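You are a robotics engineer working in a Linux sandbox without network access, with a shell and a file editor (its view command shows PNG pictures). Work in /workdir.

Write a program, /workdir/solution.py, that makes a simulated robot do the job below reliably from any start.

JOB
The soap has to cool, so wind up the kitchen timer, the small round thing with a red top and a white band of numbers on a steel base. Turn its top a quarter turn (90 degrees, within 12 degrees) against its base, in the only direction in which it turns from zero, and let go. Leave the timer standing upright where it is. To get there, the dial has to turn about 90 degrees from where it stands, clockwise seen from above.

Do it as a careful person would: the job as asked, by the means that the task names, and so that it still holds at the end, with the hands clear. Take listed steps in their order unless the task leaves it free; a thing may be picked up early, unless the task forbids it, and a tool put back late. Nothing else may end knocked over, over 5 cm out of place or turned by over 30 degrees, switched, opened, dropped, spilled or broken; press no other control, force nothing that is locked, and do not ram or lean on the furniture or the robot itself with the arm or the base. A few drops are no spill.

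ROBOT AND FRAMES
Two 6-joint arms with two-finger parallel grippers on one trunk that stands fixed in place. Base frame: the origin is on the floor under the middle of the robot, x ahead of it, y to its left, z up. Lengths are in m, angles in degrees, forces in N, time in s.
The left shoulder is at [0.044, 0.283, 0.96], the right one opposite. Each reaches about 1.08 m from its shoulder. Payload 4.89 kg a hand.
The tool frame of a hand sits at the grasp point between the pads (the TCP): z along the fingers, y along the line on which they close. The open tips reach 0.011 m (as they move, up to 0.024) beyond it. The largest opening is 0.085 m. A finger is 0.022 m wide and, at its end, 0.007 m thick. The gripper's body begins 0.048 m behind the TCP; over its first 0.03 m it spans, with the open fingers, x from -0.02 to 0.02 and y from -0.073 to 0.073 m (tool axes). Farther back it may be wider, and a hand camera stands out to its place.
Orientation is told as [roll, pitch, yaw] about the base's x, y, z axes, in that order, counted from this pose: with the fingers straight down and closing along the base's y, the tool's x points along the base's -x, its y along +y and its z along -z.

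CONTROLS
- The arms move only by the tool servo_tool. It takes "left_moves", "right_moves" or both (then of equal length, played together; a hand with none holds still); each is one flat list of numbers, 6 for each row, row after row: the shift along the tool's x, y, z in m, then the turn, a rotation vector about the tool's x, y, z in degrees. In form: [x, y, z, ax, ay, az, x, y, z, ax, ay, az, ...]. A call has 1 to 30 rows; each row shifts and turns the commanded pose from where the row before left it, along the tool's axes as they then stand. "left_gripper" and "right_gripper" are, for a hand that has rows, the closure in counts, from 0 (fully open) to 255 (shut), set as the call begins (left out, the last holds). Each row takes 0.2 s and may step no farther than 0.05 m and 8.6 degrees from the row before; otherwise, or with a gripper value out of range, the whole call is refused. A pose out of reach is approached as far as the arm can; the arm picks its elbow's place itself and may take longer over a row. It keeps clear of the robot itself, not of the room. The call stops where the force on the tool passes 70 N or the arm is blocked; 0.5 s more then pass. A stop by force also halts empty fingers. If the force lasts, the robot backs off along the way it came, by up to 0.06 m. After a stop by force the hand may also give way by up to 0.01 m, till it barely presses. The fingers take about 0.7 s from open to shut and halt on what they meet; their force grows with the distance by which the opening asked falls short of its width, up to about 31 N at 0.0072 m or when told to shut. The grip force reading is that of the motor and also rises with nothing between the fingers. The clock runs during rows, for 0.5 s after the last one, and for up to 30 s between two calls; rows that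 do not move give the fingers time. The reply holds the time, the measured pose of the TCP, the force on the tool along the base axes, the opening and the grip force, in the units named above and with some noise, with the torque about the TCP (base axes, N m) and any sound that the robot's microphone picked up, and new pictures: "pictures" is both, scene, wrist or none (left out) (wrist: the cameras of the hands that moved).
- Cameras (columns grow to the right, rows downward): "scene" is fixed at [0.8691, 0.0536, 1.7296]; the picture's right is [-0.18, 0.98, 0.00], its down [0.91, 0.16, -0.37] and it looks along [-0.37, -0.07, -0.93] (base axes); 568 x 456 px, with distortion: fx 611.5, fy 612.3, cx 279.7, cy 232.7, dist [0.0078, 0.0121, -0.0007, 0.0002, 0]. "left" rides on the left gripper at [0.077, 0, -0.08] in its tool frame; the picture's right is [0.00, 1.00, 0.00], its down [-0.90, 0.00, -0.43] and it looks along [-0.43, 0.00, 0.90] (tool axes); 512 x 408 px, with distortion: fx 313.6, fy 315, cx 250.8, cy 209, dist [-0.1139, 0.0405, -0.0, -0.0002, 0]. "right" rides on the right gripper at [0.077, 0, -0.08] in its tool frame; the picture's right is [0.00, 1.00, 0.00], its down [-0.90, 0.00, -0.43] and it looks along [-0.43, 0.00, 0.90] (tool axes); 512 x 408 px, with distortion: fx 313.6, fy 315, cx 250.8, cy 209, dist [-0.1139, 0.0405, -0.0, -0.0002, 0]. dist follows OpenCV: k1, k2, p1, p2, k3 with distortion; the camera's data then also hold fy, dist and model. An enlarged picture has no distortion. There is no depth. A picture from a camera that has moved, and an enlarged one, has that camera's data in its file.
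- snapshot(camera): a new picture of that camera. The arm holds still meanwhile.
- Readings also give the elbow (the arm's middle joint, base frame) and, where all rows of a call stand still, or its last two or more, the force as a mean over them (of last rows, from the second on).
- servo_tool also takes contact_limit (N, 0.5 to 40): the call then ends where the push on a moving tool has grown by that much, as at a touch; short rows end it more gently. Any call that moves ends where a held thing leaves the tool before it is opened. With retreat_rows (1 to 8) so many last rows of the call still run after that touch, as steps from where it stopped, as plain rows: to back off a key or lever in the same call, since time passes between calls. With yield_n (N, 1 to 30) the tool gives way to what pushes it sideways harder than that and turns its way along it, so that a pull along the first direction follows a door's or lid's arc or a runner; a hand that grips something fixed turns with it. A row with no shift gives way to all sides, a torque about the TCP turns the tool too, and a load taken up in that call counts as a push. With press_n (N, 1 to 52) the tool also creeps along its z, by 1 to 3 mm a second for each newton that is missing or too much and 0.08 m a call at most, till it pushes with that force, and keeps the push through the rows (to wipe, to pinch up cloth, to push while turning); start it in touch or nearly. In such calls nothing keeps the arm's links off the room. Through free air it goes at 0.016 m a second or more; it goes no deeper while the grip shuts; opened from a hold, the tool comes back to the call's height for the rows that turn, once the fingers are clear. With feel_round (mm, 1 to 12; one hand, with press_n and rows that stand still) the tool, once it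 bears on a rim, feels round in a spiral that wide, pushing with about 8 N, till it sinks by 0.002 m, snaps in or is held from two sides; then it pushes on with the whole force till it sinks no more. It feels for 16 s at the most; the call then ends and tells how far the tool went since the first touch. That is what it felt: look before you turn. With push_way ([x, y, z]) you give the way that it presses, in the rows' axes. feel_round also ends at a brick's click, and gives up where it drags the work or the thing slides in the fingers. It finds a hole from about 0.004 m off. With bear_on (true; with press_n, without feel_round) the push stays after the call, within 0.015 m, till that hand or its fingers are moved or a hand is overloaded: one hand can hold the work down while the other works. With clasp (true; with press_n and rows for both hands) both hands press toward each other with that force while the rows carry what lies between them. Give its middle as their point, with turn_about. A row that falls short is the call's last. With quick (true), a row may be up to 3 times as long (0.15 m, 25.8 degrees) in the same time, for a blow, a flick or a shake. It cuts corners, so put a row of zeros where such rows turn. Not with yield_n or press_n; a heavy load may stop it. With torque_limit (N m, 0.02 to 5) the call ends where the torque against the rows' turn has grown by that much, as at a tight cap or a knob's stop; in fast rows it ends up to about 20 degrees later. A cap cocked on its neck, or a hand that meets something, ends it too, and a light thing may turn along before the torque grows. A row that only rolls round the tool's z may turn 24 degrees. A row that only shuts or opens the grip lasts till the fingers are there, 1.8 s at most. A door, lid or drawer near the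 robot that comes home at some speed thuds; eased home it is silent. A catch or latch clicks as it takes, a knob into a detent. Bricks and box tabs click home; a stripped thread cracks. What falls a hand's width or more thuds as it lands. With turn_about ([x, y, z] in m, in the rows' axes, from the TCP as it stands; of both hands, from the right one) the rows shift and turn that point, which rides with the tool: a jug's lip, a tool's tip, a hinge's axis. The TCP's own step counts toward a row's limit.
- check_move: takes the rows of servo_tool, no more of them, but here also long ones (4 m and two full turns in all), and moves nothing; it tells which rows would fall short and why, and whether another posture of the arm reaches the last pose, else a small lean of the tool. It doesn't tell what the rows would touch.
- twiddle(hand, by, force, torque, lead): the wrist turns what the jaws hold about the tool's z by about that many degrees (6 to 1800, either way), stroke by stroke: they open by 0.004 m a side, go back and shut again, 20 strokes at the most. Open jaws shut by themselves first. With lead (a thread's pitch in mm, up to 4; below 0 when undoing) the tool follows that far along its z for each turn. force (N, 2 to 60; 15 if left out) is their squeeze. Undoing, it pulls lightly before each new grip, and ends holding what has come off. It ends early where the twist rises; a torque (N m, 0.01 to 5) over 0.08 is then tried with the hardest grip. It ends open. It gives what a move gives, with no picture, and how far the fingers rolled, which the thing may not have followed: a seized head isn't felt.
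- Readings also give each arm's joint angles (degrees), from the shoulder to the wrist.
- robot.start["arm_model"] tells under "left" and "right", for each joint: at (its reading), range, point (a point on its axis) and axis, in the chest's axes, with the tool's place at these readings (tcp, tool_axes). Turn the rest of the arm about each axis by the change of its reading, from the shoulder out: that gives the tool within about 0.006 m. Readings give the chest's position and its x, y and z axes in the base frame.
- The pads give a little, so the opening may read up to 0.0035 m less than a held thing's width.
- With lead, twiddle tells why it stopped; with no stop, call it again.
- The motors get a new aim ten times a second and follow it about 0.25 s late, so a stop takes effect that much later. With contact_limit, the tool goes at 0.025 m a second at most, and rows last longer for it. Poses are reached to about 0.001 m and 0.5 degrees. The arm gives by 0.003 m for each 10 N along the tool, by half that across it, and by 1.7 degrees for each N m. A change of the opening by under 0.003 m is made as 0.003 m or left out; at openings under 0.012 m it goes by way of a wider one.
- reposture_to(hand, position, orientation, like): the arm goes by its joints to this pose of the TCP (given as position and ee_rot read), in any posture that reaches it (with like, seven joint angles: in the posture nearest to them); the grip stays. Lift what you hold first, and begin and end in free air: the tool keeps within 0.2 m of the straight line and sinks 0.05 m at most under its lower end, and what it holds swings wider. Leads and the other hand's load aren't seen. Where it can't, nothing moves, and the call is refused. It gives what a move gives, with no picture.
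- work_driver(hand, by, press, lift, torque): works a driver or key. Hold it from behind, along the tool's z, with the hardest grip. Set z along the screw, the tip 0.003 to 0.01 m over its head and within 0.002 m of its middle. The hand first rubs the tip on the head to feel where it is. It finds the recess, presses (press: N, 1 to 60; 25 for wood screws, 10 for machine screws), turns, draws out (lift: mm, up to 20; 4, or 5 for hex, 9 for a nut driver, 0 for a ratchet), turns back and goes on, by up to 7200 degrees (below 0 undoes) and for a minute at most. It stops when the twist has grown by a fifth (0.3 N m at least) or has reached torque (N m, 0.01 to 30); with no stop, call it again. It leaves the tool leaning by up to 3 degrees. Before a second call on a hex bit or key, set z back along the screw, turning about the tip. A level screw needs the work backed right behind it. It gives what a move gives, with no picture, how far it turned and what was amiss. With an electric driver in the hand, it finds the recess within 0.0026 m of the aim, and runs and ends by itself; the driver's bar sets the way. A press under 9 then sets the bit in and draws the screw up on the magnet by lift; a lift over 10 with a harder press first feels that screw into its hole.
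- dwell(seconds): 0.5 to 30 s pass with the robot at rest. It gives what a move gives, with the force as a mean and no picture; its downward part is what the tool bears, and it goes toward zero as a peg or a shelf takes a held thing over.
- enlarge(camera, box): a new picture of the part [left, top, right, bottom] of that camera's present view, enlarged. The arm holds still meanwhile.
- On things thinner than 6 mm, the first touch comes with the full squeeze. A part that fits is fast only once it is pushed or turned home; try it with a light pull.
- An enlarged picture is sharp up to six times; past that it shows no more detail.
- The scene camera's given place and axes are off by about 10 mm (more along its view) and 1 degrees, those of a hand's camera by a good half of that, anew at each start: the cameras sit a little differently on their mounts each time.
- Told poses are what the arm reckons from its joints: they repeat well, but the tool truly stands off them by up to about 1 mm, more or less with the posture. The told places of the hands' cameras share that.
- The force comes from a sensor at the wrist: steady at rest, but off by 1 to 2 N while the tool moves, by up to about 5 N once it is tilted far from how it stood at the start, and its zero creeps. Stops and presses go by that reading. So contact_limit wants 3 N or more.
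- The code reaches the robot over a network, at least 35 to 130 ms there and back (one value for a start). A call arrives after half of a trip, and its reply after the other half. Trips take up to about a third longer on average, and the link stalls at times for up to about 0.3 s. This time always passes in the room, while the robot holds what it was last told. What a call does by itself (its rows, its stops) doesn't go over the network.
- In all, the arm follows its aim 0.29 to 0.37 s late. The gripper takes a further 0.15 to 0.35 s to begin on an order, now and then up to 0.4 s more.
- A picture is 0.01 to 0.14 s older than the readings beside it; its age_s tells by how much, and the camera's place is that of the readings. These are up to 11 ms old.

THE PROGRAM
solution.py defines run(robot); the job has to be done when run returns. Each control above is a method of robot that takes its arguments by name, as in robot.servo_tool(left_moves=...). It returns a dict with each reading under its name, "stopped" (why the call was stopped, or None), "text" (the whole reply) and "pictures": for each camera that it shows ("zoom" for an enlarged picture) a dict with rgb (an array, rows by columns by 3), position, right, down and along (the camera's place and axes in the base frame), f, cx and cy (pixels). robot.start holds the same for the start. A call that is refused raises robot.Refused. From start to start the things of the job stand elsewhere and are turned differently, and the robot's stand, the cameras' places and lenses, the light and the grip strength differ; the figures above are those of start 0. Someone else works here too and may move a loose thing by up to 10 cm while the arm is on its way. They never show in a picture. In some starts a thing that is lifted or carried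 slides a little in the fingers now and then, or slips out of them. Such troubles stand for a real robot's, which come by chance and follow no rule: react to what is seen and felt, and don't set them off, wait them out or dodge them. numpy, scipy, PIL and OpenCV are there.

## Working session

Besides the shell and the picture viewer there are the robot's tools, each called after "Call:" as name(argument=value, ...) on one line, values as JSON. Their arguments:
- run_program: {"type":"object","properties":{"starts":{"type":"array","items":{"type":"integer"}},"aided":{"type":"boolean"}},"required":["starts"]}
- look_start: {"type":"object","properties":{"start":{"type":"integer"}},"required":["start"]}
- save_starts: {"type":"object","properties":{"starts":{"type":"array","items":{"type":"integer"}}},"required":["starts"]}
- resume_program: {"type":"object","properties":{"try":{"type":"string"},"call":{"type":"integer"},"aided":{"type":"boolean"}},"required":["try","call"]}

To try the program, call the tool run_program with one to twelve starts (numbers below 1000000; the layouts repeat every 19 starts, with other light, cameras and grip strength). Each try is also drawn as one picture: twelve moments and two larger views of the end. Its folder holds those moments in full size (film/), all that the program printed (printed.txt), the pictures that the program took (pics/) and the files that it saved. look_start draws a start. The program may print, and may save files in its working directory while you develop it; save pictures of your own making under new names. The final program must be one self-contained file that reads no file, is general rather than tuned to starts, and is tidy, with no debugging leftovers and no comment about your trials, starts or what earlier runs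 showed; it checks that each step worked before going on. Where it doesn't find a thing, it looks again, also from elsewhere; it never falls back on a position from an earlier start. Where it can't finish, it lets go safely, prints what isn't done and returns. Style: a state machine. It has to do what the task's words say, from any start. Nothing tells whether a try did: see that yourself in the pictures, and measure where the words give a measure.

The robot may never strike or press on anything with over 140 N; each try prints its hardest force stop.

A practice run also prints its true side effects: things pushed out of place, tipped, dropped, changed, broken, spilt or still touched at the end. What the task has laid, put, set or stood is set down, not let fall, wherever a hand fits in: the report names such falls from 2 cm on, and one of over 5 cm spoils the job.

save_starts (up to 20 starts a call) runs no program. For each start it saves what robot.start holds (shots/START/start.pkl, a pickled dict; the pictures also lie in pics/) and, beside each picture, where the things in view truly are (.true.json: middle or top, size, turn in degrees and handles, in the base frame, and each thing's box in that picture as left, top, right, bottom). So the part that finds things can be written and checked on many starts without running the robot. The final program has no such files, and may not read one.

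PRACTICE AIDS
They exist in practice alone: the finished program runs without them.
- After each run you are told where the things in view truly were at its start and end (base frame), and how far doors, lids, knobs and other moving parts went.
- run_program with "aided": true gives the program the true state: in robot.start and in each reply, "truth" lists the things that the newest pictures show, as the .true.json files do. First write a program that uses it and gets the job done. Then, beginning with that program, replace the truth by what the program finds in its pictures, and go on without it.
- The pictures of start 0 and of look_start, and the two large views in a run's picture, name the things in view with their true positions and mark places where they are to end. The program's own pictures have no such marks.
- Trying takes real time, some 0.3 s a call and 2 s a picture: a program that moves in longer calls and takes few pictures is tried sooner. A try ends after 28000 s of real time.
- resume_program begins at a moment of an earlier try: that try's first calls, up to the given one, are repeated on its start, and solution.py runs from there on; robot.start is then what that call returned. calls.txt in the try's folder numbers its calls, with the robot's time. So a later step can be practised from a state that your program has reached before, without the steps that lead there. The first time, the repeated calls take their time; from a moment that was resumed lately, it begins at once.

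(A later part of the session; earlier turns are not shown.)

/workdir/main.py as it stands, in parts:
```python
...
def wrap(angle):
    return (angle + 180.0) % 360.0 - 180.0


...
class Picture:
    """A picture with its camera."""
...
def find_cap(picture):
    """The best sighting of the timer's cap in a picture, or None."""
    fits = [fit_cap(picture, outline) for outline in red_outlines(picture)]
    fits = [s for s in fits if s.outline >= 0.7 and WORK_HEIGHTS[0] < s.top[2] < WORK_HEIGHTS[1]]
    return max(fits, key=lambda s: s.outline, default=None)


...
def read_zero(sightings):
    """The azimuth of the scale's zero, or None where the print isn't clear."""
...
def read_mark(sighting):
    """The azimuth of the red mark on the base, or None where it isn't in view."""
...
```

```bash
cd /workdir && sed -n '421,1000p' solution.py
```

```text
        return self.servo(rows, closure)

    def station(self, ahead, aside, height, tilt=0.0):
        """A pose on this arm's own side of the robot."""
        position = np.array([ahead, np.copysign(aside, self.model.foot[1]), height])
        return Pose(position, orient(lean_towards(0.0, tilt), 0.0))

    def park(self):
        goal = self.station(0.45, 0.45, 1.2)
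        if np.linalg.norm(self.pose.position - goal.position) > 0.02:
            self.move(goal, OPEN, within=0.02)

    def heading_to(self, point):
        x, y, _ = point - self.model.foot
        return np.degrees(np.arctan2(y, x))

    def stance_for(self, top):
        """The most upright way to swing the hand over the top; shorter swings if need be."""
        for swing, tilt in product(SWINGS, TILTS):
            stance = Stance(self.heading_to(top), tilt, swing)
            poses = [stroke_pose(top, stance, end, SURVEY_HEIGHT) for end in (-swing, swing)]
            poses.append(survey_pose(top, stance, 0.0, HOVER_HEIGHT))
            if all(map(self.model.reaches, poses)):
                return stance
        return None

    def has_in_view(self, pose, top):
        """Whether the timer would lie within the picture and clear of the open fingers."""
        ring = RADIUS * level(np.arange(0.0, 360.0, 45.0))
        points = top + np.vstack([ring, ring + 1.7 * BODY_MIDDLE])
        rays = (points - pose.position) @ pose.rotation - self.camera_place
        local = rays @ self.camera_axes.T
        if (local[:, 2] < 0.5 * np.linalg.norm(local, axis=1)).any():
            return False
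        pixels = self.camera.project(local)
        if (pixels < 12).any() or (pixels > self.camera.size - 12).any():
            return False
        for x in (-0.015, 0.015):
            share = (x - self.camera_place[0]) / np.minimum(rays[:, 0], -1e-6)
            _, y, z = (self.camera_place + share[:, None] * rays).T
            if ((z < -0.03) | ((z < 0.02) & (np.abs(y) > 0.037))).any():
                return False
        return True

    def viewpoint(self, top, azimuth):
        """A pose, high over the things around, that shows the timer's side at an azimuth."""
        choices = []
        for aside, distance, tilt, twist in product(
                (0, -20, 20, -35, 35), (0.13, 0.11, 0.09, 0.075), (0, 15, 30, 45), (0, -30, 30)):
            yaw = np.clip(wrap(azimuth + aside + twist + 180.0), -YAW_LIMIT, YAW_LIMIT)
            rotation = orient(lean_towards(self.heading_to(top), tilt), yaw)
            position = top + distance * level(azimuth + aside) - rotation @ self.camera_place
            position[2] = top[2] + 0.08 - (HAND_CORNERS @ rotation[2]).min()
            square = facing(top, position + rotation @ self.camera_place, azimuth)
            if square > 0.17:
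                merit = min(square, 0.4) - 0.001 * (tilt + abs(twist) + abs(aside))
                choices.append((merit, Pose(position, rotation)))
        for _, pose in sorted(choices, key=lambda choice: -choice[0]):
            if self.has_in_view(pose, top) and self.model.reaches(pose):
                return pose
        return None


# ----------------------------------------------------------------------------- state machine

class State(Enum):
    FIND = auto()
    APPROACH = auto()
    SURVEY = auto()
    TOUCH = auto()
    WIND = auto()
    READ = auto()
    RETREAT = auto()
    RECOVER = auto()
    DONE = auto()


class Winder:
    """Each state's method does its step, checks it and returns the next state."""

    def __init__(self, robot):
        self.robot = robot
        self.hands = [Hand(robot, side) for side in ("left", "right")]
        self.hand = None            # the hand at work
        self.stance = None
        self.top = None             # the middle of the timer's top
        self.mounting = None        # the mounting error of the working hand's camera
        self.mark = None            # the azimuth of the mark on the base
        self.setting = 0.0          # how far the dial was wound when last known
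        self.known_at = 0.0
        self.confirmed = False      # whether that was read against the mark itself
        self.turn = 0.0             # the present stroke as planned, clockwise
        self.turned = 0.0           # and as the hand made it
        self.unread = False         # whether its effect is still to be read
        self.press = PRESS
        self.strokes = 0
        self.setbacks = 0
        self.trouble = None         # why the job was given up

    def run(self):
        steps = {State.FIND: self.find, State.APPROACH: self.approach, State.SURVEY: self.survey,
                 State.TOUCH: self.touch, State.WIND: self.wind, State.READ: self.read,
                 State.RETREAT: self.retreat, State.RECOVER: self.recover}
        state = State.FIND
        while state is not State.DONE:
            try:
                state = steps[state]()
            except (Setback, self.robot.Refused) as error:
                print(f"{state.name}: {error}")
                self.setbacks += 1
                if self.setbacks >= MAX_SETBACKS:
                    self.trouble = self.trouble or str(error)
                state = State.RECOVER if self.setbacks <= MAX_SETBACKS + 1 else State.DONE
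        self.report()

    # Helpers.

    @property
    def now(self):
        return max(hand.reply["time_s"] for hand in self.hands)

    @property
    def wound(self):
        return max(0.0, self.setting - RUN_DOWN * (self.now - self.known_at))

    def snapshot(self, camera):
        return Picture(self.robot.snapshot(camera=camera)["pictures"][camera])

    def sight(self, camera):
        """Look for the timer with a camera and measure it in an enlarged picture."""
        rough = find_cap(self.snapshot(camera))
        if rough is None:
            return None
        picture = rough.picture
        local = picture.local(rough.top + 0.7 * BODY_MIDDLE)
        middle = picture.project(local)
        half = 0.048 * picture.focal / local[2] * picture.size / picture.size.min()
        corners = np.clip([middle - half, middle + half], 0, picture.size)
        reply = self.robot.enlarge(camera=camera, box=[int(value) for value in corners.ravel()])
        return find_cap(Picture(reply["pictures"]["zoom"]))

    def sight_from(self, pose):
        """Go to a pose and sight the timer, which has to stand where it was last seen."""
        self.hand.move(pose, OPEN)
        sighting = self.sight(self.hand.side)
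        if sighting is None:
            raise Setback("the timer is not in view")
        if np.linalg.norm(sighting.top - self.top) > 0.025:
            raise Setback("the timer has moved")
        return sighting

    def read_dial(self, sightings, azimuth, need_mark):
        """Return the azimuths of the scale's zero and of the mark, each None if not made out.
        Goes round the timer, beginning at an azimuth, as long as the sightings don't tell."""
        def evaluate():
            marks = [mark for mark in map(read_mark, sightings) if mark is not None]
            return read_zero(sightings), marks[-1] if marks else None

        zero, mark = evaluate()
        for further in (0.0, -60.0, -120.0, 180.0, 120.0, 60.0):
            if zero is not None and (mark is not None or not need_mark):
                break
            pose = self.hand.viewpoint(self.top, azimuth + further)
            if pose is not None:
                sightings = sightings + [self.sight_from(pose)]
                zero, mark = evaluate()
        return zero, mark

    def lookouts(self):
        """Yield cameras to look with: first as they stand, then from other places."""
        yield from ["scene"] + [hand.side for hand in self.hands]
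        for hand in self.hands:
            hand.park()
        yield "scene"
        for hand in self.hands:
            for ahead, aside in ((0.62, 0.45), (0.62, 0.1), (0.76, 0.25)):
                hand.move(hand.station(ahead, aside, 1.25, tilt=10.0), OPEN, within=0.02)
                yield hand.side
            hand.park()

    # States.

    def find(self):
        for camera in self.lookouts():
            sighting = self.sight(camera)
            if sighting is not None:
                self.top = sighting.top
                print(f"FIND: the {camera} camera sees the timer at {np.round(self.top, 3)}")
                return State.APPROACH
        raise Setback("the timer is nowhere to be seen")

    def approach(self):
        self.hand, other = sorted(self.hands, key=lambda h: abs(h.model.foot[1] - self.top[1]))
        other.park()
        for _ in range(3):
            self.stance = self.hand.stance_for(self.top)
            if self.stance is None:
                raise Setback("the timer is out of reach")
            self.hand.move(survey_pose(self.top, self.stance, 0.0, HOVER_HEIGHT), OPEN)
            sighting = self.sight(self.hand.side)
            if sighting is None:
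                raise Setback("the timer is not under the hand")
            shift, self.top = np.linalg.norm((sighting.top - self.top)[:2]), sighting.top
            if shift < 0.02:
                self.stance = self.hand.stance_for(self.top) or self.stance
                return State.READ if self.unread else State.SURVEY
        raise Setback("the timer does not stay in one place")

    def survey(self):
        """Find the timer's axis from three sides, and which way its scale faces."""
        swing = self.stance.swing
        sightings = [self.sight_from(survey_pose(self.top, self.stance, offset, SURVEY_HEIGHT))
                     for offset in (-swing, 0.0, swing)]
        top, mounting, misfit = fuse(sightings)
        if misfit > 0.002:
            raise Setback("the views disagree about the timer's place")
        self.top, self.mounting = top, mounting
        zero, mark = self.read_dial(sightings, self.stance.heading + 180.0, need_mark=False)
        self.mark = mark if zero is None else zero + self.wound
        self.turn = float(np.clip(AIM - self.wound, -2.0 * swing, 2.0 * swing))
        print(f"SURVEY: the top is at {np.round(self.top, 4)}; the {self.hand.side} hand will "
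              f"turn it by {self.turn:.0f} degrees, leaning by {self.stance.tilt:.0f}")
        return State.TOUCH

    def touch(self):
        """Set the fingertips on the top and check that they stand on its middle."""
        hand, offset = self.hand, self.turn / 2.0
        hand.move(stroke_pose(self.top, self.stance, offset, 0.035), PRESSING)
        hand.move(stroke_pose(self.top, self.stance, offset, 0.025), within=0.002)
        below = stroke_pose(self.top, self.stance, offset, -0.025)
        if not hand.servo(hand.rows_to(below, step=0.002), contact_limit=4.0):
            raise Setback("the fingertips did not meet the top")
        if not 0.012 < hand.reading("finger_gap") < 0.029:
            raise Setback("the fingers are not set for pressing")
        picture = self.snapshot(hand.side)
        outlines = red_outlines(picture)
        if not outlines:
            raise Setback("the timer is not under the fingertips")
        correction = mounting_effect(picture, self.top) @ self.mounting
        seen = fit_cap(picture, outlines[0], self.top - correction)
        miss = seen.top + correction - hand.tips(self.stance.tilt)
        if seen.outline < 0.3 or np.linalg.norm(miss[:2]) > 0.005:
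            raise Setback("the fingertips are off the middle of the top")
        return State.WIND

    def wind(self):
        """Press, turn about the timer's axis (clockwise for a positive turn) and lift off."""
        hand = self.hand
        position, rotation = hand.pose
        down = rotation.T @ -UP
        count = int(abs(self.turn) / 5.0) + 1
        still, turning = np.zeros(6), np.append(np.zeros(3), down * self.turn / count)
        self.strokes += 1
        self.unread = True
        stopped = hand.servo([still] * 7 + [turning] * count + [still] * 2, press_n=self.press,
                             push_way=down.tolist(),
                             turn_about=(rotation.T @ (self.top - position)).tolist())
        self.turned = wrap(lean_and_yaw(rotation)[1] - lean_and_yaw(hand.pose.rotation)[1])
        print(f"WIND: the hand turned {self.turned:.0f} degrees, "
              f"pushing with {hand.reading('ft_force')[2]:.0f} N")
        if stopped:
            raise Setback(f"the stroke was stopped: {stopped}")
        if hand.pose.position[2] < position[2] - 0.008:
            self.press = max(self.press - PRESS_STEP, PRESS_MIN)
            raise Setback("the fingertips slid off the top")
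        hand.rise(0.06, LETTING_GO)
        if hand.pose.position[2] < position[2] + 0.015:
            raise Setback("the hand does not come off the timer")
        return State.READ

    def read(self):
        """Read the scale against the mark and decide whether another stroke is needed."""
        offset = np.clip(-self.turn / 2.0, -self.stance.swing, self.stance.swing)
        first = self.sight_from(survey_pose(self.top, self.stance, offset, SURVEY_HEIGHT))
        expected = self.stance.heading if self.mark is None else self.mark
        zero, mark = self.read_dial([first], expected, need_mark=True)
        self.confirmed = zero is not None and mark is not None
        mark = self.mark if mark is None else mark
        before = self.wound
        if zero is None or mark is None:
            self.setting = before + self.turned
        else:
            self.setting = GOAL + wrap(mark - zero - GOAL)
        self.known_at, self.unread = self.now, False
        print(f"READ: the dial {'stands' if self.confirmed else 'should stand'} "
              f"at {self.setting:.1f} degrees")
        if abs(self.setting - AIM) <= GOOD_ENOUGH:
            return State.RETREAT
        if self.strokes >= MAX_STROKES:
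            self.trouble = "the dial does not follow the hand"
            return State.RETREAT
        if (self.setting - before) / self.turn < 0.8:
            self.press = min(self.press + PRESS_STEP, PRESS_MAX)
        return State.APPROACH

    def retreat(self):
        for hand in self.hands:
            hand.park()
        return State.DONE

    def recover(self):
        """Lift off whatever the hand may touch, then start over or give up."""
        if self.hand is not None:
            missing = self.top[2] + 0.15 - self.hand.pose.position[2]
            if missing > 0.005:
                self.hand.rise(missing, LETTING_GO)
            self.hand.servo(np.zeros((4, 6)), OPEN)
        return State.FIND if self.trouble is None else State.RETREAT

    def report(self):
        if self.unread:
            print(f"Not done: the dial was turned, but its setting is unknown ({self.trouble}).")
        elif abs(self.wound - GOAL) > TOLERANCE:
            print(f"Not done: the dial stands at {self.wound:.0f} degrees ({self.trouble}).")
        elif not self.confirmed:
            print(f"The timer should be wound to {self.wound:.0f} degrees, but its scale could "
                  "not be read against the mark on its base.")
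        else:
            print(f"Done: the timer is wound to {self.wound:.0f} degrees.")


def run(robot):
    Winder(robot).run()
```

Call:
run_program(starts=[200,201,202,203,204,205,206,207,208,209,210,211], aided=false)

```text
start 200: the program ran to its end; ended at 35 s after 28 calls; force stops 0; side effects: none; picture: runs/012_start200/film.png
truly, at the start (base frame, m): dial middle [0.744, 0.094, 0.948], turned to 0.0 degrees (shut 0.0, open 355.0); kitchen timer middle [0.744, 0.094, 0.917], turned -101.0 degrees
truly, at the end (base frame, m): dial middle [0.745, 0.094, 0.948], turned to 89.4 degrees (shut 0.0, open 355.0)
truly, parts that move: dial turns from 0 (shut) to 355 (open) degrees: 0 at the start, 0 to 90.5 on the way, 89.4 at the end; kitchen scale tare button slides from 0 (shut) to 2 (open) mm: -0 at the start, -0 to -0 on the way, -0 at the end
FIND: the scene camera sees the timer at [0.749 0.108 0.953]
SURVEY: the top is at [0.7438 0.093  0.9674]; the left hand will turn it by 93 degrees, leaning by 0
WIND: the hand turned 92 degrees, pushing with 26 N
READ: the dial stands at 90.0 degrees
Done: the timer is wound to 90 degrees.

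start 201: the program ran to its end; ended at 41 s after 28 calls; force stops 0; side effects: none; picture: runs/012_start201/film.png
truly, at the start (base frame, m): dial middle [0.786, 0.148, 0.948], turned to 0.0 degrees (shut 0.0, open 355.0); kitchen timer middle [0.786, 0.148, 0.917], turned 112.0 degrees
truly, at the end (base frame, m): dial middle [0.786, 0.148, 0.948], turned to 87.7 degrees (shut 0.0, open 355.0)
truly, parts that move: dial turns from 0 (shut) to 355 (open) degrees: 0 at the start, 0 to 89.2 on the way, 87.7 at the end; kitchen scale tare button slides from 0 (shut) to 2 (open) mm: -0 at the start, -0 to -0 on the way, -0 at the end
FIND: the scene camera sees the timer at [0.792 0.152 0.961]
SURVEY: the top is at [0.7853 0.1484 0.9579]; the left hand will turn it by 93 degrees, leaning by 0
WIND: the hand turned 93 degrees, pushing with 26 N
READ: the dial stands at 88.5 degrees
Done: the timer is wound to 88 degrees.

start 202: the program ran to its end; ended at 34 s after 28 calls; force stops 0; side effects: none; picture: runs/012_start202/film.png
truly, at the start (base frame, m): dial middle [0.911, 0.039, 0.948], turned to 0.0 degrees (shut 0.0, open 355.0)
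truly, at the end (base frame, m): dial middle [0.911, 0.039, 0.948], turned to 91.5 degrees (shut 0.0, open 355.0)
truly, parts that move: dial turns from 0 (shut) to 355 (open) degrees: 0 at the start, 0 to 92.4 on the way, 91.5 at the end; kitchen scale tare button slides from 0 (shut) to 2 (open) mm: -0 at the start, -0 to -0 on the way, -0 at the end
FIND: the scene camera sees the timer at [0.887 0.038 0.958]
SURVEY: the top is at [0.9107 0.0398 0.9556]; the left hand will turn it by 93 degrees, leaning by 35
WIND: the hand turned 93 degrees, pushing with 27 N
READ: the dial stands at 92.2 degrees
Done: the timer is wound to 92 degrees.

start 203: the program ran to its end; ended at 61 s after 49 calls; force stops 0; side effects: none; picture: runs/012_start203/film.png
truly, at the start (base frame, m): dial middle [0.825, -0.091, 0.948], turned to 0.0 degrees (shut 0.0, open 355.0); kitchen timer middle [0.825, -0.091, 0.917], turned -162.0 degrees; kitchen scale tare button middle [0.924, 0.23, 0.919], slid to -0.0 (shut 0.0, open 0.002)
truly, at the end (base frame, m): dial middle [0.825, -0.09, 0.948], turned to 90.7 degrees (shut 0.0, open 355.0)
truly, parts that move: dial turns from 0 (shut) to 355 (open) degrees: 0 at the start, 0 to 92 on the way, 90.7 at the end; kitchen scale tare button slides from 0 (shut) to 2 (open) mm: -0 at the start, -0 to -0 on the way, -0 at the end
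FIND: the scene camera sees the timer at [ 0.825 -0.093  0.959]
SURVEY: the top is at [ 0.8254 -0.0918  0.9614]; the right hand will turn it by 93 degrees, leaning by 15
WIND: the hand turned 93 degrees, pushing with 24 N
READ: the dial stands at 85.8 degrees
SURVEY: the top is at [ 0.8255 -0.0907  0.9611]; the right hand will turn it by 8 degrees, leaning by 15
WIND: the hand turned 8 degrees, pushing with 25 N
READ: the dial stands at 91.5 degrees
Done: the timer is wound to 91 degrees.

start 204: the program ran to its end; ended at 32 s after 28 calls; force stops 0; side effects: none; picture: runs/012_start204/film.png
truly, at the start (base frame, m): dial middle [0.878, -0.081, 0.948], turned to 0.0 degrees (shut 0.0, open 355.0)
truly, at the end (base frame, m): dial middle [0.878, -0.081, 0.948], turned to 91.7 degrees (shut 0.0, open 355.0)
truly, parts that move: dial turns from 0 (shut) to 355 (open) degrees: 0 at the start, 0 to 92.6 on the way, 91.7 at the end; kitchen scale tare button slides from 0 (shut) to 2 (open) mm: -0 at the start, -0 to -0 on the way, -0 at the end
FIND: the scene camera sees the timer at [ 0.859 -0.084  0.957]
SURVEY: the top is at [ 0.8781 -0.0809  0.9577]; the right hand will turn it by 93 degrees, leaning by 15
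WIND: the hand turned 93 degrees, pushing with 25 N
READ: the dial stands at 91.8 degrees
Done: the timer is wound to 91 degrees.

start 205: the program ran to its end; ended at 69 s after 52 calls; force stops 0; side effects: none; picture: runs/012_start205/film.png
truly, at the start (base frame, m): dial middle [0.819, 0.086, 0.948], turned to 0.0 degrees (shut 0.0, open 355.0); kitchen timer middle [0.819, 0.086, 0.917], turned -26.0 degrees
truly, at the end (base frame, m): dial middle [0.819, 0.086, 0.948], turned to 86.5 degrees (shut 0.0, open 355.0)
truly, parts that move: dial turns from 0 (shut) to 355 (open) degrees: 0 at the start, 0 to 87.7 on the way, 86.5 at the end; kitchen scale tare button slides from 0 (shut) to 2 (open) mm: -0 at the start, -0 to -0 on the way, -0 at the end
FIND: the scene camera sees the timer at [0.834 0.088 0.951]
SURVEY: the top is at [0.8186 0.0859 0.968 ]; the left hand will turn it by 93 degrees, leaning by 15
WIND: the hand turned 93 degrees, pushing with 29 N
READ: the dial stands at 83.0 degrees
SURVEY: the top is at [0.8189 0.0861 0.9682]; the left hand will turn it by 11 degrees, leaning by 15
WIND: the hand turned 11 degrees, pushing with 27 N
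READ: the dial stands at 87.5 degrees
Done: the timer is wound to 87 degrees.

start 206: the program ran to its end; ended at 41 s after 28 calls; force stops 0; side effects: none; picture: runs/012_start206/film.png
truly, at the start (base frame, m): dial middle [0.861, 0.16, 0.948], turned to 0.0 degrees (shut 0.0, open 355.0)
truly, at the end (base frame, m): dial middle [0.861, 0.16, 0.948], turned to 90.1 degrees (shut 0.0, open 355.0)
truly, parts that move: dial turns from 0 (shut) to 355 (open) degrees: 0 at the start, 0 to 91.7 on the way, 90.1 at the end; kitchen scale tare button slides from 0 (shut) to 2 (open) mm: -0 at the start, -0 to -0 on the way, -0 at the end
FIND: the scene camera sees the timer at [0.874 0.169 0.959]
SURVEY: the top is at [0.8602 0.1596 0.9689]; the left hand will turn it by 93 degrees, leaning by 15
WIND: the hand turned 93 degrees, pushing with 26 N
READ: the dial stands at 91.2 degrees
Done: the timer is wound to 91 degrees.

start 207: the program ran to its end; ended at 39 s after 28 calls; force stops 0; side effects: none; picture: runs/012_start207/film.png
truly, at the start (base frame, m): dial middle [0.721, -0.191, 0.948], turned to 0.0 degrees (shut 0.0, open 355.0); kitchen timer middle [0.721, -0.191, 0.917], turned 113.0 degrees
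truly, at the end (base frame, m): dial middle [0.721, -0.191, 0.948], turned to 89.3 degrees (shut 0.0, open 355.0)
truly, parts that move: dial turns from 0 (shut) to 355 (open) degrees: 0 at the start, 0 to 90.9 on the way, 89.3 at the end
FIND: the scene camera sees the timer at [ 0.735 -0.183  0.967]
SURVEY: the top is at [ 0.7207 -0.1908  0.9559]; the right hand will turn it by 93 degrees, leaning by 0
WIND: the hand turned 93 degrees, pushing with 26 N
READ: the dial stands at 90.2 degrees
Done: the timer is wound to 90 degrees.

start 208: the program ran to its end; ended at 37 s after 28 calls; force stops 0; side effects: none; picture: runs/012_start208/film.png
truly, at the start (base frame, m): dial middle [0.9, -0.096, 0.948], turned to 0.0 degrees (shut 0.0, open 355.0); kitchen timer middle [0.9, -0.096, 0.917], turned -178.0 degrees
truly, at the end (base frame, m): dial middle [0.9, -0.096, 0.948], turned to 87.5 degrees (shut 0.0, open 355.0)
truly, parts that move: dial turns from 0 (shut) to 355 (open) degrees: 0 at the start, 0 to 88.7 on the way, 87.5 at the end; kitchen scale tare button slides from 0 (shut) to 2 (open) mm: -0 at the start, -0 to -0 on the way, -0 at the end
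FIND: the scene camera sees the timer at [ 0.897 -0.093  0.956]
SURVEY: the top is at [ 0.8995 -0.096   0.9691]; the right hand will turn it by 93 degrees, leaning by 15
WIND: the hand turned 93 degrees, pushing with 26 N
READ: the dial stands at 88.0 degrees
Done: the timer is wound to 88 degrees.

start 209: the program ran to its end; ended at 42 s after 31 calls; force stops 0; side effects: none; picture: runs/012_start209/film.png
truly, at the start (base frame, m): dial middle [0.748, 0.021, 0.948], turned to 0.0 degrees (shut 0.0, open 355.0); kitchen timer middle [0.748, 0.021, 0.917], turned 16.0 degrees
truly, at the end (base frame, m): dial middle [0.748, 0.02, 0.948], turned to 89.8 degrees (shut 0.0, open 355.0)
truly, parts that move: dial turns from 0 (shut) to 355 (open) degrees: 0 at the start, 0 to 91.3 on the way, 89.8 at the end; kitchen scale tare button slides from 0 (shut) to 2 (open) mm: -0 at the start, -0 to -0 on the way, -0 at the end
FIND: the scene camera sees the timer at [0.732 0.041 0.958]
SURVEY: the top is at [0.7479 0.0199 0.9724]; the left hand will turn it by 93 degrees, leaning by 0
WIND: the hand turned 93 degrees, pushing with 26 N
READ: the dial stands at 90.5 degrees
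Done: the timer is wound to 90 degrees.

start 210: the program ran to its end; ended at 41 s after 28 calls; force stops 0; side effects: none; picture: runs/012_start210/film.png
truly, at the start (base frame, m): dial middle [0.732, -0.146, 0.948], turned to 0.0 degrees (shut 0.0, open 355.0); kitchen timer middle [0.732, -0.146, 0.917], turned 96.0 degrees
truly, at the end (base frame, m): dial middle [0.732, -0.146, 0.948], turned to 90.8 degrees (shut 0.0, open 355.0)
truly, parts that move: dial turns from 0 (shut) to 355 (open) degrees: 0 at the start, 0 to 92.5 on the way, 90.8 at the end
FIND: the scene camera sees the timer at [ 0.735 -0.158  0.946]
SURVEY: the top is at [ 0.7317 -0.1467  0.9619]; the right hand will turn it by 93 degrees, leaning by 0
WIND: the hand turned 93 degrees, pushing with 25 N
READ: the dial stands at 91.8 degrees
Done: the timer is wound to 91 degrees.

start 211: the program ran to its end; ended at 41 s after 31 calls; force stops 0; side effects: none; picture: runs/012_start211/film.png
truly, at the start (base frame, m): dial middle [0.727, -0.338, 0.948], turned to 0.0 degrees (shut 0.0, open 355.0); kitchen timer middle [0.727, -0.338, 0.917], turned 7.0 degrees
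truly, at the end (base frame, m): dial middle [0.727, -0.338, 0.948], turned to 91.5 degrees (shut 0.0, open 355.0); kitchen timer middle [0.727, -0.338, 0.917], turned 7.0 degrees
truly, parts that move: dial turns from 0 (shut) to 355 (open) degrees: 0 at the start, 0 to 92.8 on the way, 91.5 at the end
FIND: the scene camera sees the timer at [ 0.738 -0.355  0.951]
SURVEY: the top is at [ 0.727  -0.3376  0.9676]; the right hand will turn it by 93 degrees, leaning by 0
WIND: the hand turned 93 degrees, pushing with 25 N
READ: the dial stands at 92.0 degrees
Done: the timer is wound to 92 degrees.
```

View /workdir/runs/012_start205/film.png

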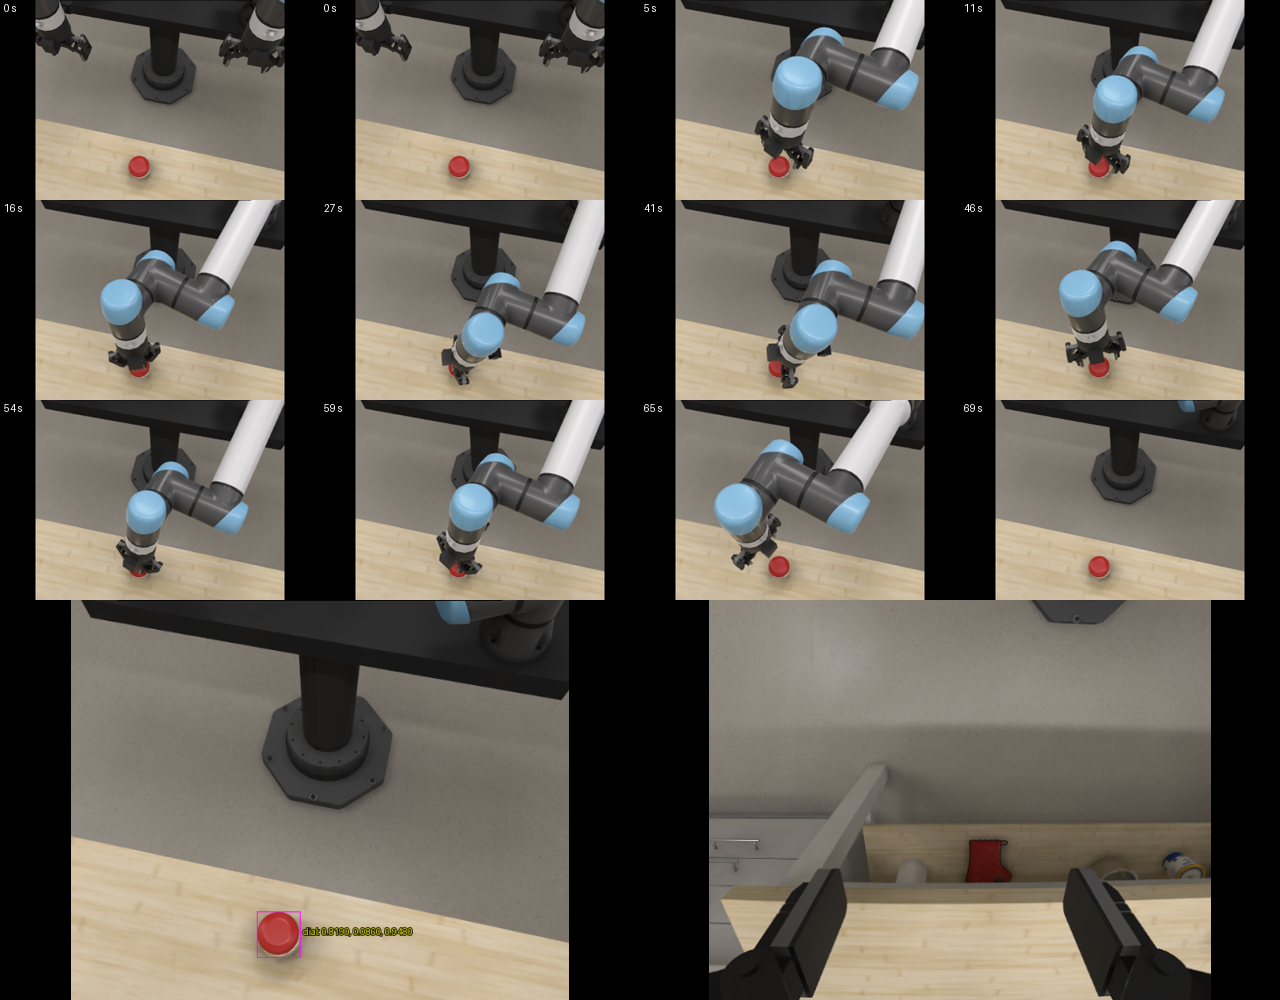

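View /workdir/runs/012_start203/film.png

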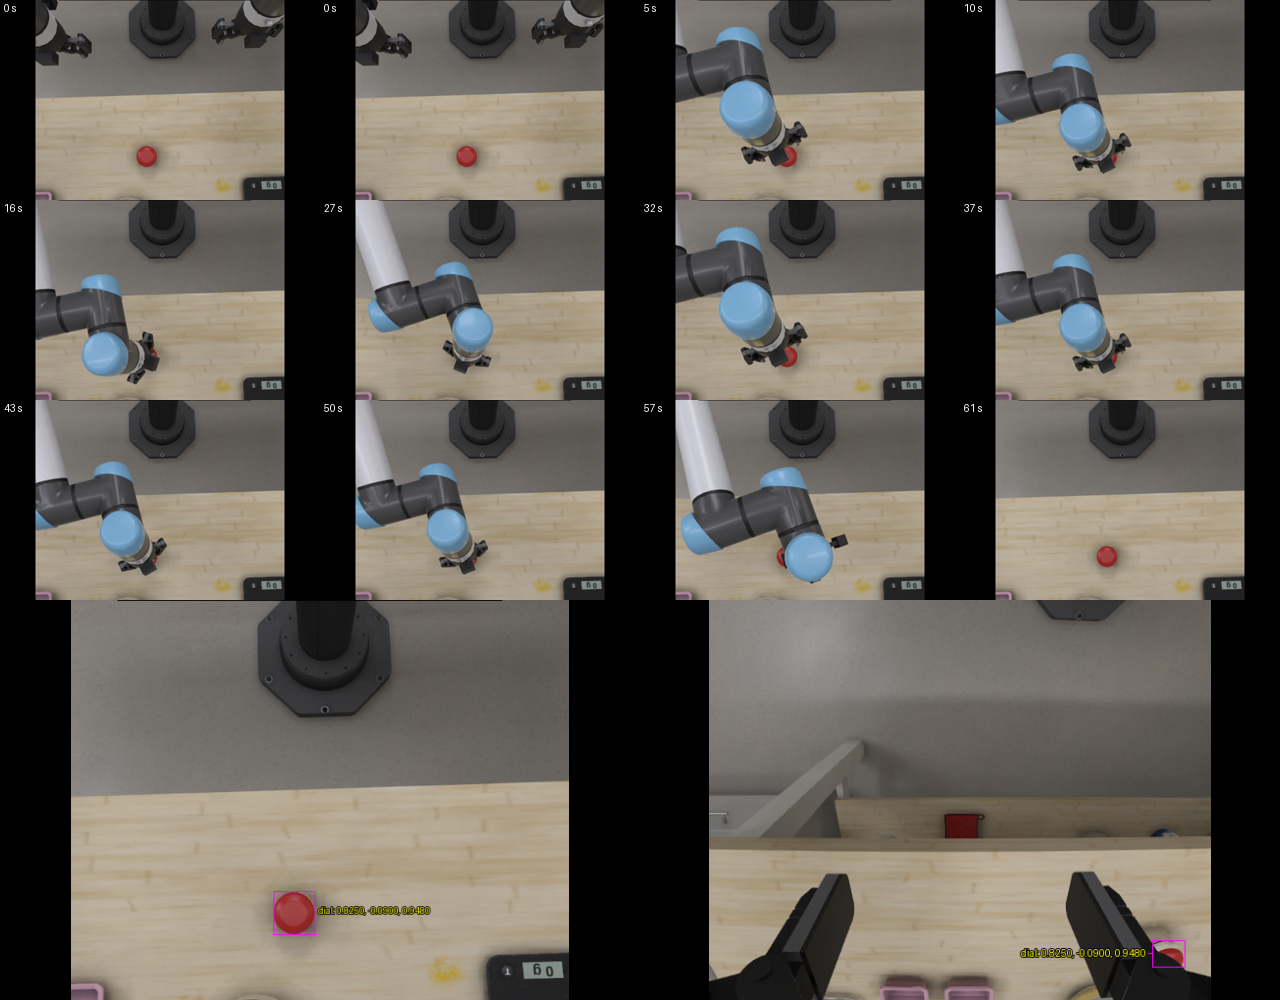

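```bash
cd /workdir && cat runs/012_start205/calls.txt | cut -c1-260; ls runs/012_start205 runs/012_start205/pics | head -80
```

```text
1 0.1 s snapshot
2 0.1 s enlarge
3 2.7 s servo_tool
4 5.5 s servo_tool
5 5.5 s snapshot
6 5.6 s enlarge
7 8.0 s servo_tool
8 8.0 s snapshot
9 8.1 s enlarge
10 10.5 s servo_tool
11 10.5 s snapshot
12 10.6 s enlarge
13 12.9 s servo_tool
14 13.0 s snapshot
15 13.1 s enlarge
16 14.9 s servo_tool
17 15.9 s servo_tool
18 20.2 s servo_tool
19 20.3 s snapshot
20 26.7 s servo_tool
21 28.0 s servo_tool
22 29.6 s servo_tool
23 29.7 s snapshot
24 29.7 s enlarge
25 34.8 s servo_tool
26 34.8 s snapshot
27 34.9 s enlarge
28 38.6 s servo_tool
29 38.7 s snapshot
30 38.8 s enlarge
31 41.1 s servo_tool
32 41.2 s snapshot
33 41.2 s enlarge
34 43.6 s servo_tool
35 43.6 s snapshot
36 43.7 s enlarge
37 46.1 s servo_tool
38 46.1 s snapshot
39 46.2 s enlarge
40 48.6 s servo_tool
41 49.5 s servo_tool
42 53.9 s servo_tool
43 54.0 s snapshot
44 57.8 s servo_tool
45 59.1 s servo_tool
46 60.8 s servo_tool
47 60.9 s snapshot
48 60.9 s enlarge
49 64.8 s servo_tool
50 64.9 s snapshot
51 64.9 s enlarge
52 68.6 s servo_tool
runs/012_start205:
calls.txt
film
film.png
pics
printed.txt
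solution.py

runs/012_start205/pics:
000_left.json
000_left.png
000_right.json
000_right.png
000_scene.json
000_scene.png
001_scene.json
001_scene.png
002_zoom.json
002_zoom.png
006_left.json
006_left.png
007_zoom.json
007_zoom.png
009_left.json
009_left.png
010_zoom.json
010_zoom.png
012_left.json
012_left.png
014_zoom.json
014_zoom.png
016_left.json
016_left.png
017_zoom.json
017_zoom.png
022_left.json
022_left.png
027_left.json
027_left.png
028_zoom.json
028_zoom.png
031_left.json
031_left.png
032_zoom.json
032_zoom.png
034_left.json
034_left.png
035_zoom.json
035_zoom.png
038_left.json
038_left.png
039_zoom.json
039_zoom.png
041_left.json
041_left.png
042_zoom.json
042_zoom.png
044_left.json
044_left.png
045_zoom.json
045_zoom.png
051_left.json
051_left.png
056_left.json
056_left.png
057_zoom.json
057_zoom.png
060_left.json
060_left.png
061_zoom.json
061_zoom.png
```

```bash
cd /workdir && cat geo.py | head -30; cat > t_slip.py <<'EOF'
import sys, glob, json, numpy as np
from PIL import Image
import main as M
def load(p):
    d=json.load(open(p[:-4]+'.json')); d['rgb']=np.array(Image.open(p).convert('RGB')); return M.Picture(d)
for run,yaw in [a.split(':') for a in sys.argv[1:]]:
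    print(run,'true mark at start',M.wrap(float(yaw)-90))
    for p in sorted(glob.glob(f'runs/{run}/pics/*_zoom.png'))[1:]:
        s=M.find_cap(load(p))
        if s is None: print(p,'none'); continue
        z=M.read_zero([s]); m=M.read_mark(s)
        print('  ',p[-12:], 'zero',None if z is None else round(M.wrap(z),1),'mark',None if m is None else round(M.wrap(m),1))
EOF
python3 t_slip.py 012_start205:-26 012_start203:-162 012_start208:-178 012_start201:112
```

```text
import json,cv2,numpy as np
from scipy.optimize import least_squares
from scipy.spatial.transform import Rotation as Rot
def load(f):
    c=json.load(open(f.replace('.png','.json')))
    c={k:(np.array(v) if isinstance(v,list) else v) for k,v in c.items()}
    c['rgb']=cv2.imread(f)[:,:,::-1].copy();return c
def redness(rgb):
    a=rgb.astype(np.float32)
    return (a[...,0]-np.maximum(a[...,1],a[...,2]))/(a[...,0]+10)
if __name__=='__main__':
    P='runs/002_start0/pics/'
    pics=[load(P+n+'.png') for n in ('002_zoom','004_zoom','007_zoom','008_right','001_right','003_right','015_right')]
    A=np.linspace(0,2*np.pi,72,endpoint=False);D=np.c_[np.cos(A),np.sin(A)]
    T=np.linspace(0,2*np.pi,180,endpoint=False)
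    obs=[]
    for c in pics:
        m=(redness(c['rgb'])>0.28).astype(np.uint8)
        m=cv2.morphologyEx(m,cv2.MORPH_OPEN,np.ones((3,3)))
        cs,_=cv2.findContours(m,cv2.RETR_EXTERNAL,cv2.CHAIN_APPROX_NONE)
        cs=[k for k in cs if cv2.contourArea(k)>1000]
        k=min(cs,key=lambda k:abs(k[:,0,0].mean()-256))[:,0].astype(float)
        K=np.array([[c['f'],0,c['cx']],[0,c.get('fy',c['f']),c['cy']],[0,0,1]])
        u=cv2.undistortPoints(k[:,None],K,c.get('dist',np.zeros(5)).astype(float))[:,0]
        obs.append((u@D.T).max(0)+0.5/c['f'])
    def res(v):
        out=[]
        for c,o,cen in zip(pics,obs,[(0.748,0.021)]*6+[(0.748,0.020)]):
            M=np.array([c['right'],c['down'],c['along']])
            pts=np.vstack([np.c_[cen[0]+v[11]+r*np.cos(T),cen[1]+r*np.sin(T),np.full(len(T),z)] for r,z in ((v[0],v[1]),(v[0],v[2]),(v[3],0.962+v[4]))])
012_start205 true mark at start -116.0
   007_zoom.png zero -116.0 mark None
   010_zoom.png zero -116.0 mark None
   014_zoom.png zero -116.0 mark None
   017_zoom.png zero -116.0 mark -115.0
   028_zoom.png zero 160.5 mark None
   032_zoom.png zero 161.0 mark -116.0
   035_zoom.png zero 161.5 mark None
   039_zoom.png zero 161.5 mark None
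   042_zoom.png zero 162.0 mark None
   045_zoom.png zero 162.5 mark -115.5
   057_zoom.png zero 156.5 mark None
   061_zoom.png zero 157.0 mark -116.0
012_start203 true mark at start 108.0
   007_zoom.png zero 108.5 mark None
   010_zoom.png zero 108.5 mark 108.0
   014_zoom.png zero 108.5 mark None
   017_zoom.png zero 108.5 mark None
   028_zoom.png zero 21.5 mark 107.2
   032_zoom.png zero 22.5 mark None
   035_zoom.png zero 22.0 mark 107.5
   039_zoom.png zero 22.5 mark None
   042_zoom.png zero 23.0 mark None
   053_zoom.png zero 16.5 mark None
   057_zoom.png zero 16.5 mark 108.0
012_start208 true mark at start 92.0
   007_zoom.png zero 91.5 mark None
   010_zoom.png zero 91.5 mark None
   014_zoom.png zero 91.5 mark None
   017_zoom.png zero 91.5 mark None
   028_zoom.png zero 2.5 mark None
   032_zoom.png zero 3.0 mark 91.0
012_start201 true mark at start 22.0
   007_zoom.png zero None mark None
   010_zoom.png zero 21.5 mark None
   014_zoom.png zero 22.0 mark None
   017_zoom.png zero 22.0 mark None
   028_zoom.png zero -67.0 mark None
   032_zoom.png zero -67.0 mark 21.5
```

Call:
run_program(starts=[212,213,214,215,216,217,218,3301,4417,5523,6639,7745], aided=false)

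```text
start 212: the program ran to its end; ended at 40 s after 28 calls; force stops 0; side effects: none; picture: runs/013_start212/film.png
truly, at the start (base frame, m): dial middle [0.747, -0.178, 0.948], turned to 0.0 degrees (shut 0.0, open 355.0); kitchen scale tare button middle [0.924, 0.23, 0.919], slid to -0.0 (shut 0.0, open 0.002); kitchen timer middle [0.747, -0.178, 0.917], turned 114.0 degrees; soap mould middle [0.955, -0.55, 0.914], turned -90.0 degrees
truly, at the end (base frame, m): dial middle [0.747, -0.178, 0.948], turned to 91.0 degrees (shut 0.0, open 355.0)
truly, parts that move: dial turns from 0 (shut) to 355 (open) degrees: 0 at the start, 0 to 92.4 on the way, 91 at the end; kitchen scale tare button slides from 0 (shut) to 2 (open) mm: -0 at the start, -0 to -0 on the way, -0 at the end
FIND: the scene camera sees the timer at [ 0.741 -0.167  0.963]
SURVEY: the top is at [ 0.7471 -0.1776  0.9671]; the right hand will turn it by 93 degrees, leaning by 0
WIND: the hand turned 93 degrees, pushing with 27 N
READ: the dial stands at 91.8 degrees
Done: the timer is wound to 91 degrees.

start 213: the program ran to its end; ended at 38 s after 28 calls; force stops 0; side effects: none; picture: runs/013_start213/film.png
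truly, at the start (base frame, m): dial middle [0.803, 0.017, 0.948], turned to 0.0 degrees (shut 0.0, open 355.0); kitchen timer middle [0.803, 0.017, 0.917], turned 135.0 degrees
truly, at the end (base frame, m): dial middle [0.803, 0.017, 0.948], turned to 89.9 degrees (shut 0.0, open 355.0)
truly, parts that move: dial turns from 0 (shut) to 355 (open) degrees: 0 at the start, 0 to 91.2 on the way, 89.9 at the end; kitchen scale tare button slides from 0 (shut) to 2 (open) mm: -0 at the start, -0 to -0 on the way, -0 at the end
FIND: the scene camera sees the timer at [0.804 0.015 0.943]
SURVEY: the top is at [0.803  0.0173 0.963 ]; the left hand will turn it by 93 degrees, leaning by 15
WIND: the hand turned 93 degrees, pushing with 26 N
READ: the dial stands at 91.0 degrees
Done: the timer is wound to 90 degrees.

start 214: the program ran to its end; ended at 40 s after 31 calls; force stops 0; side effects: none; picture: runs/013_start214/film.png
truly, at the start (base frame, m): dial middle [0.739, 0.26, 0.948], turned to 0.0 degrees (shut 0.0, open 355.0); kitchen timer middle [0.739, 0.26, 0.917], turned 99.0 degrees
truly, at the end (base frame, m): dial middle [0.739, 0.26, 0.948], turned to 91.2 degrees (shut 0.0, open 355.0); kitchen timer middle [0.739, 0.26, 0.917], turned 99.0 degrees
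truly, parts that move: dial turns from 0 (shut) to 355 (open) degrees: 0 at the start, 0 to 92.6 on the way, 91.2 at the end; kitchen scale tare button slides from 0 (shut) to 2 (open) mm: -0 at the start, -0 to -0 on the way, -0 at the end
FIND: the scene camera sees the timer at [0.758 0.275 0.974]
SURVEY: the top is at [0.739  0.2593 0.9671]; the left hand will turn it by 93 degrees, leaning by 0
WIND: the hand turned 93 degrees, pushing with 26 N
READ: the dial stands at 91.8 degrees
Done: the timer is wound to 91 degrees.

start 215: the program ran to its end; ended at 39 s after 31 calls; force stops 0; side effects: none; picture: runs/013_start215/film.png
truly, at the start (base frame, m): dial middle [0.764, 0.266, 0.948], turned to 0.0 degrees (shut 0.0, open 355.0); kitchen timer middle [0.764, 0.266, 0.917], turned 111.0 degrees
truly, at the end (base frame, m): dial middle [0.764, 0.266, 0.948], turned to 91.1 degrees (shut 0.0, open 355.0)
truly, parts that move: dial turns from 0 (shut) to 355 (open) degrees: 0 at the start, 0 to 92.5 on the way, 91.1 at the end; kitchen scale tare button slides from 0 (shut) to 2 (open) mm: -0 at the start, -0 to -0 on the way, -0 at the end
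FIND: the scene camera sees the timer at [0.748 0.278 0.969]
SURVEY: the top is at [0.764  0.2661 0.9477]; the left hand will turn it by 93 degrees, leaning by 0
WIND: the hand turned 93 degrees, pushing with 25 N
READ: the dial stands at 91.8 degrees
Done: the timer is wound to 91 degrees.

start 216: the program ran to its end; ended at 36 s after 28 calls; force stops 0; side effects: none; picture: runs/013_start216/film.png
truly, at the start (base frame, m): dial middle [0.737, 0.277, 0.948], turned to 0.0 degrees (shut 0.0, open 355.0); kitchen timer middle [0.737, 0.277, 0.917], turned 111.0 degrees
truly, at the end (base frame, m): dial middle [0.737, 0.277, 0.948], turned to 91.4 degrees (shut 0.0, open 355.0); kitchen timer middle [0.737, 0.277, 0.917], turned 111.0 degrees
truly, parts that move: dial turns from 0 (shut) to 355 (open) degrees: 0 at the start, 0 to 92.7 on the way, 91.4 at the end; kitchen scale tare button slides from 0 (shut) to 2 (open) mm: -0 at the start, -0 to -0 on the way, -0 at the end
FIND: the scene camera sees the timer at [0.748 0.255 0.975]
SURVEY: the top is at [0.7368 0.2771 0.9562]; the left hand will turn it by 93 degrees, leaning by 0
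WIND: the hand turned 93 degrees, pushing with 26 N
READ: the dial stands at 92.2 degrees
Done: the timer is wound to 92 degrees.

start 217: the program ran to its end; ended at 33 s after 28 calls; force stops 0; side effects: none; picture: runs/013_start217/film.png
truly, at the start (base frame, m): dial middle [0.681, -0.212, 0.948], turned to 0.0 degrees (shut 0.0, open 355.0); kitchen timer middle [0.681, -0.212, 0.917], turned -143.0 degrees
truly, at the end (base frame, m): dial middle [0.681, -0.212, 0.948], turned to 90.9 degrees (shut 0.0, open 355.0); kitchen timer middle [0.681, -0.212, 0.917], turned -143.0 degrees
truly, parts that move: dial turns from 0 (shut) to 355 (open) degrees: 0 at the start, 0 to 91.6 on the way, 90.9 at the end
FIND: the scene camera sees the timer at [ 0.7   -0.216  0.953]
SURVEY: the top is at [ 0.6805 -0.212   0.9686]; the right hand will turn it by 93 degrees, leaning by 0
WIND: the hand turned 93 degrees, pushing with 24 N
READ: the dial stands at 91.0 degrees
Done: the timer is wound to 91 degrees.

start 218: the program ran to its end; ended at 37 s after 28 calls; force stops 0; side effects: none; picture: runs/013_start218/film.png
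truly, at the start (base frame, m): dial middle [0.82, 0.217, 0.948], turned to 0.0 degrees (shut 0.0, open 355.0)
truly, at the end (base frame, m): dial middle [0.82, 0.217, 0.948], turned to 88.1 degrees (shut 0.0, open 355.0)
truly, parts that move: dial turns from 0 (shut) to 355 (open) degrees: 0 at the start, 0 to 89.2 on the way, 88.1 at the end; kitchen scale tare button slides from 0 (shut) to 2 (open) mm: -0 at the start, -0 to -0 on the way, -0 at the end
FIND: the scene camera sees the timer at [0.827 0.221 0.961]
SURVEY: the top is at [0.8194 0.2176 0.9619]; the left hand will turn it by 93 degrees, leaning by 0
WIND: the hand turned 92 degrees, pushing with 26 N
READ: the dial stands at 89.0 degrees
Done: the timer is wound to 89 degrees.

start 3301: the program ran to its end; ended at 61 s after 49 calls; force stops 0; side effects: none; picture: runs/013_start3301/film.png
truly, at the start (base frame, m): dial middle [0.878, -0.081, 0.948], turned to 0.0 degrees (shut 0.0, open 355.0)
truly, at the end (base frame, m): dial middle [0.878, -0.081, 0.948], turned to 88.7 degrees (shut 0.0, open 355.0)
truly, parts that move: dial turns from 0 (shut) to 355 (open) degrees: 0 at the start, 0 to 89.8 on the way, 88.7 at the end; kitchen scale tare button slides from 0 (shut) to 2 (open) mm: -0 at the start, -0 to -0 on the way, -0 at the end
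FIND: the scene camera sees the timer at [ 0.884 -0.085  0.936]
SURVEY: the top is at [ 0.8778 -0.0809  0.9689]; the right hand will turn it by 93 degrees, leaning by 15
WIND: the hand turned 93 degrees, pushing with 26 N
READ: the dial stands at 81.2 degrees
SURVEY: the top is at [ 0.8777 -0.0808  0.969 ]; the right hand will turn it by 13 degrees, leaning by 15
WIND: the hand turned 12 degrees, pushing with 26 N
READ: the dial stands at 89.2 degrees
Done: the timer is wound to 89 degrees.

start 4417: the program ran to its end; ended at 37 s after 28 calls; force stops 0; side effects: none; picture: runs/013_start4417/film.png
truly, at the start (base frame, m): dial middle [0.82, 0.217, 0.948], turned to 0.0 degrees (shut 0.0, open 355.0); kitchen timer middle [0.82, 0.217, 0.917], turned -68.0 degrees
truly, at the end (base frame, m): dial middle [0.82, 0.217, 0.948], turned to 90.0 degrees (shut 0.0, open 355.0)
truly, parts that move: dial turns from 0 (shut) to 355 (open) degrees: 0 at the start, 0 to 91.2 on the way, 90 at the end; kitchen scale tare button slides from 0 (shut) to 2 (open) mm: -0 at the start, -0 to -0 on the way, -0 at the end
FIND: the scene camera sees the timer at [0.823 0.222 0.956]
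SURVEY: the top is at [0.8207 0.2159 0.9683]; the left hand will turn it by 93 degrees, leaning by 0
WIND: the hand turned 93 degrees, pushing with 25 N
READ: the dial stands at 91.0 degrees
Done: the timer is wound to 91 degrees.

start 5523: the program ran to its end; ended at 33 s after 25 calls; force stops 0; side effects: none; picture: runs/013_start5523/film.png
truly, at the start (base frame, m): dial middle [0.825, -0.091, 0.948], turned to 0.0 degrees (shut 0.0, open 355.0); kitchen timer middle [0.825, -0.091, 0.917], turned -162.0 degrees; soap mould middle [0.955, -0.425, 0.914], turned -90.0 degrees; kitchen scale tare button middle [0.924, 0.23, 0.919], slid to -0.0 (shut 0.0, open 0.002)
truly, at the end (base frame, m): dial middle [0.825, -0.091, 0.948], turned to 91.1 degrees (shut 0.0, open 355.0)
truly, parts that move: dial turns from 0 (shut) to 355 (open) degrees: 0 at the start, 0 to 91.9 on the way, 91.1 at the end; kitchen scale tare button slides from 0 (shut) to 2 (open) mm: -0 at the start, -0 to -0 on the way, -0 at the end
FIND: the scene camera sees the timer at [ 0.833 -0.086  0.967]
SURVEY: the top is at [ 0.8254 -0.0921  0.9606]; the right hand will turn it by 93 degrees, leaning by 15
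WIND: the hand turned 93 degrees, pushing with 26 N
READ: the dial stands at 91.8 degrees
Done: the timer is wound to 91 degrees.

start 6639: the program ran to its end; ended at 34 s after 25 calls; force stops 0; side effects: none; picture: runs/013_start6639/film.png
truly, at the start (base frame, m): dial middle [0.681, -0.212, 0.948], turned to 0.0 degrees (shut 0.0, open 355.0); kitchen timer middle [0.681, -0.212, 0.917], turned -143.0 degrees
truly, at the end (base frame, m): dial middle [0.681, -0.212, 0.948], turned to 91.1 degrees (shut 0.0, open 355.0); kitchen timer middle [0.681, -0.212, 0.917], turned -143.0 degrees
truly, parts that move: dial turns from 0 (shut) to 355 (open) degrees: 0 at the start, 0 to 91.9 on the way, 91.1 at the end
FIND: the scene camera sees the timer at [ 0.687 -0.205  0.947]
SURVEY: the top is at [ 0.6809 -0.2115  0.9612]; the right hand will turn it by 93 degrees, leaning by 0
WIND: the hand turned 93 degrees, pushing with 28 N
READ: the dial stands at 91.5 degrees
Done: the timer is wound to 91 degrees.

start 7745: the program ran to its end; ended at 64 s after 52 calls; force stops 0; side effects: none; picture: runs/013_start7745/film.png
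truly, at the start (base frame, m): dial middle [0.911, 0.039, 0.948], turned to 0.0 degrees (shut 0.0, open 355.0)
truly, at the end (base frame, m): dial middle [0.911, 0.039, 0.948], turned to 90.3 degrees (shut 0.0, open 355.0)
truly, parts that move: dial turns from 0 (shut) to 355 (open) degrees: 0 at the start, 0 to 91.6 on the way, 90.3 at the end; kitchen scale tare button slides from 0 (shut) to 2 (open) mm: -0 at the start, -0 to -0 on the way, -0 at the end
FIND: the scene camera sees the timer at [0.926 0.018 0.965]
SURVEY: the top is at [0.9113 0.0378 0.9603]; the left hand will turn it by 93 degrees, leaning by 35
WIND: the hand turned 93 degrees, pushing with 27 N
READ: the dial stands at 73.5 degrees
SURVEY: the top is at [0.9116 0.0383 0.9598]; the left hand will turn it by 21 degrees, leaning by 35
WIND: the hand turned 20 degrees, pushing with 31 N
READ: the dial stands at 91.5 degrees
Done: the timer is wound to 91 degrees.
```

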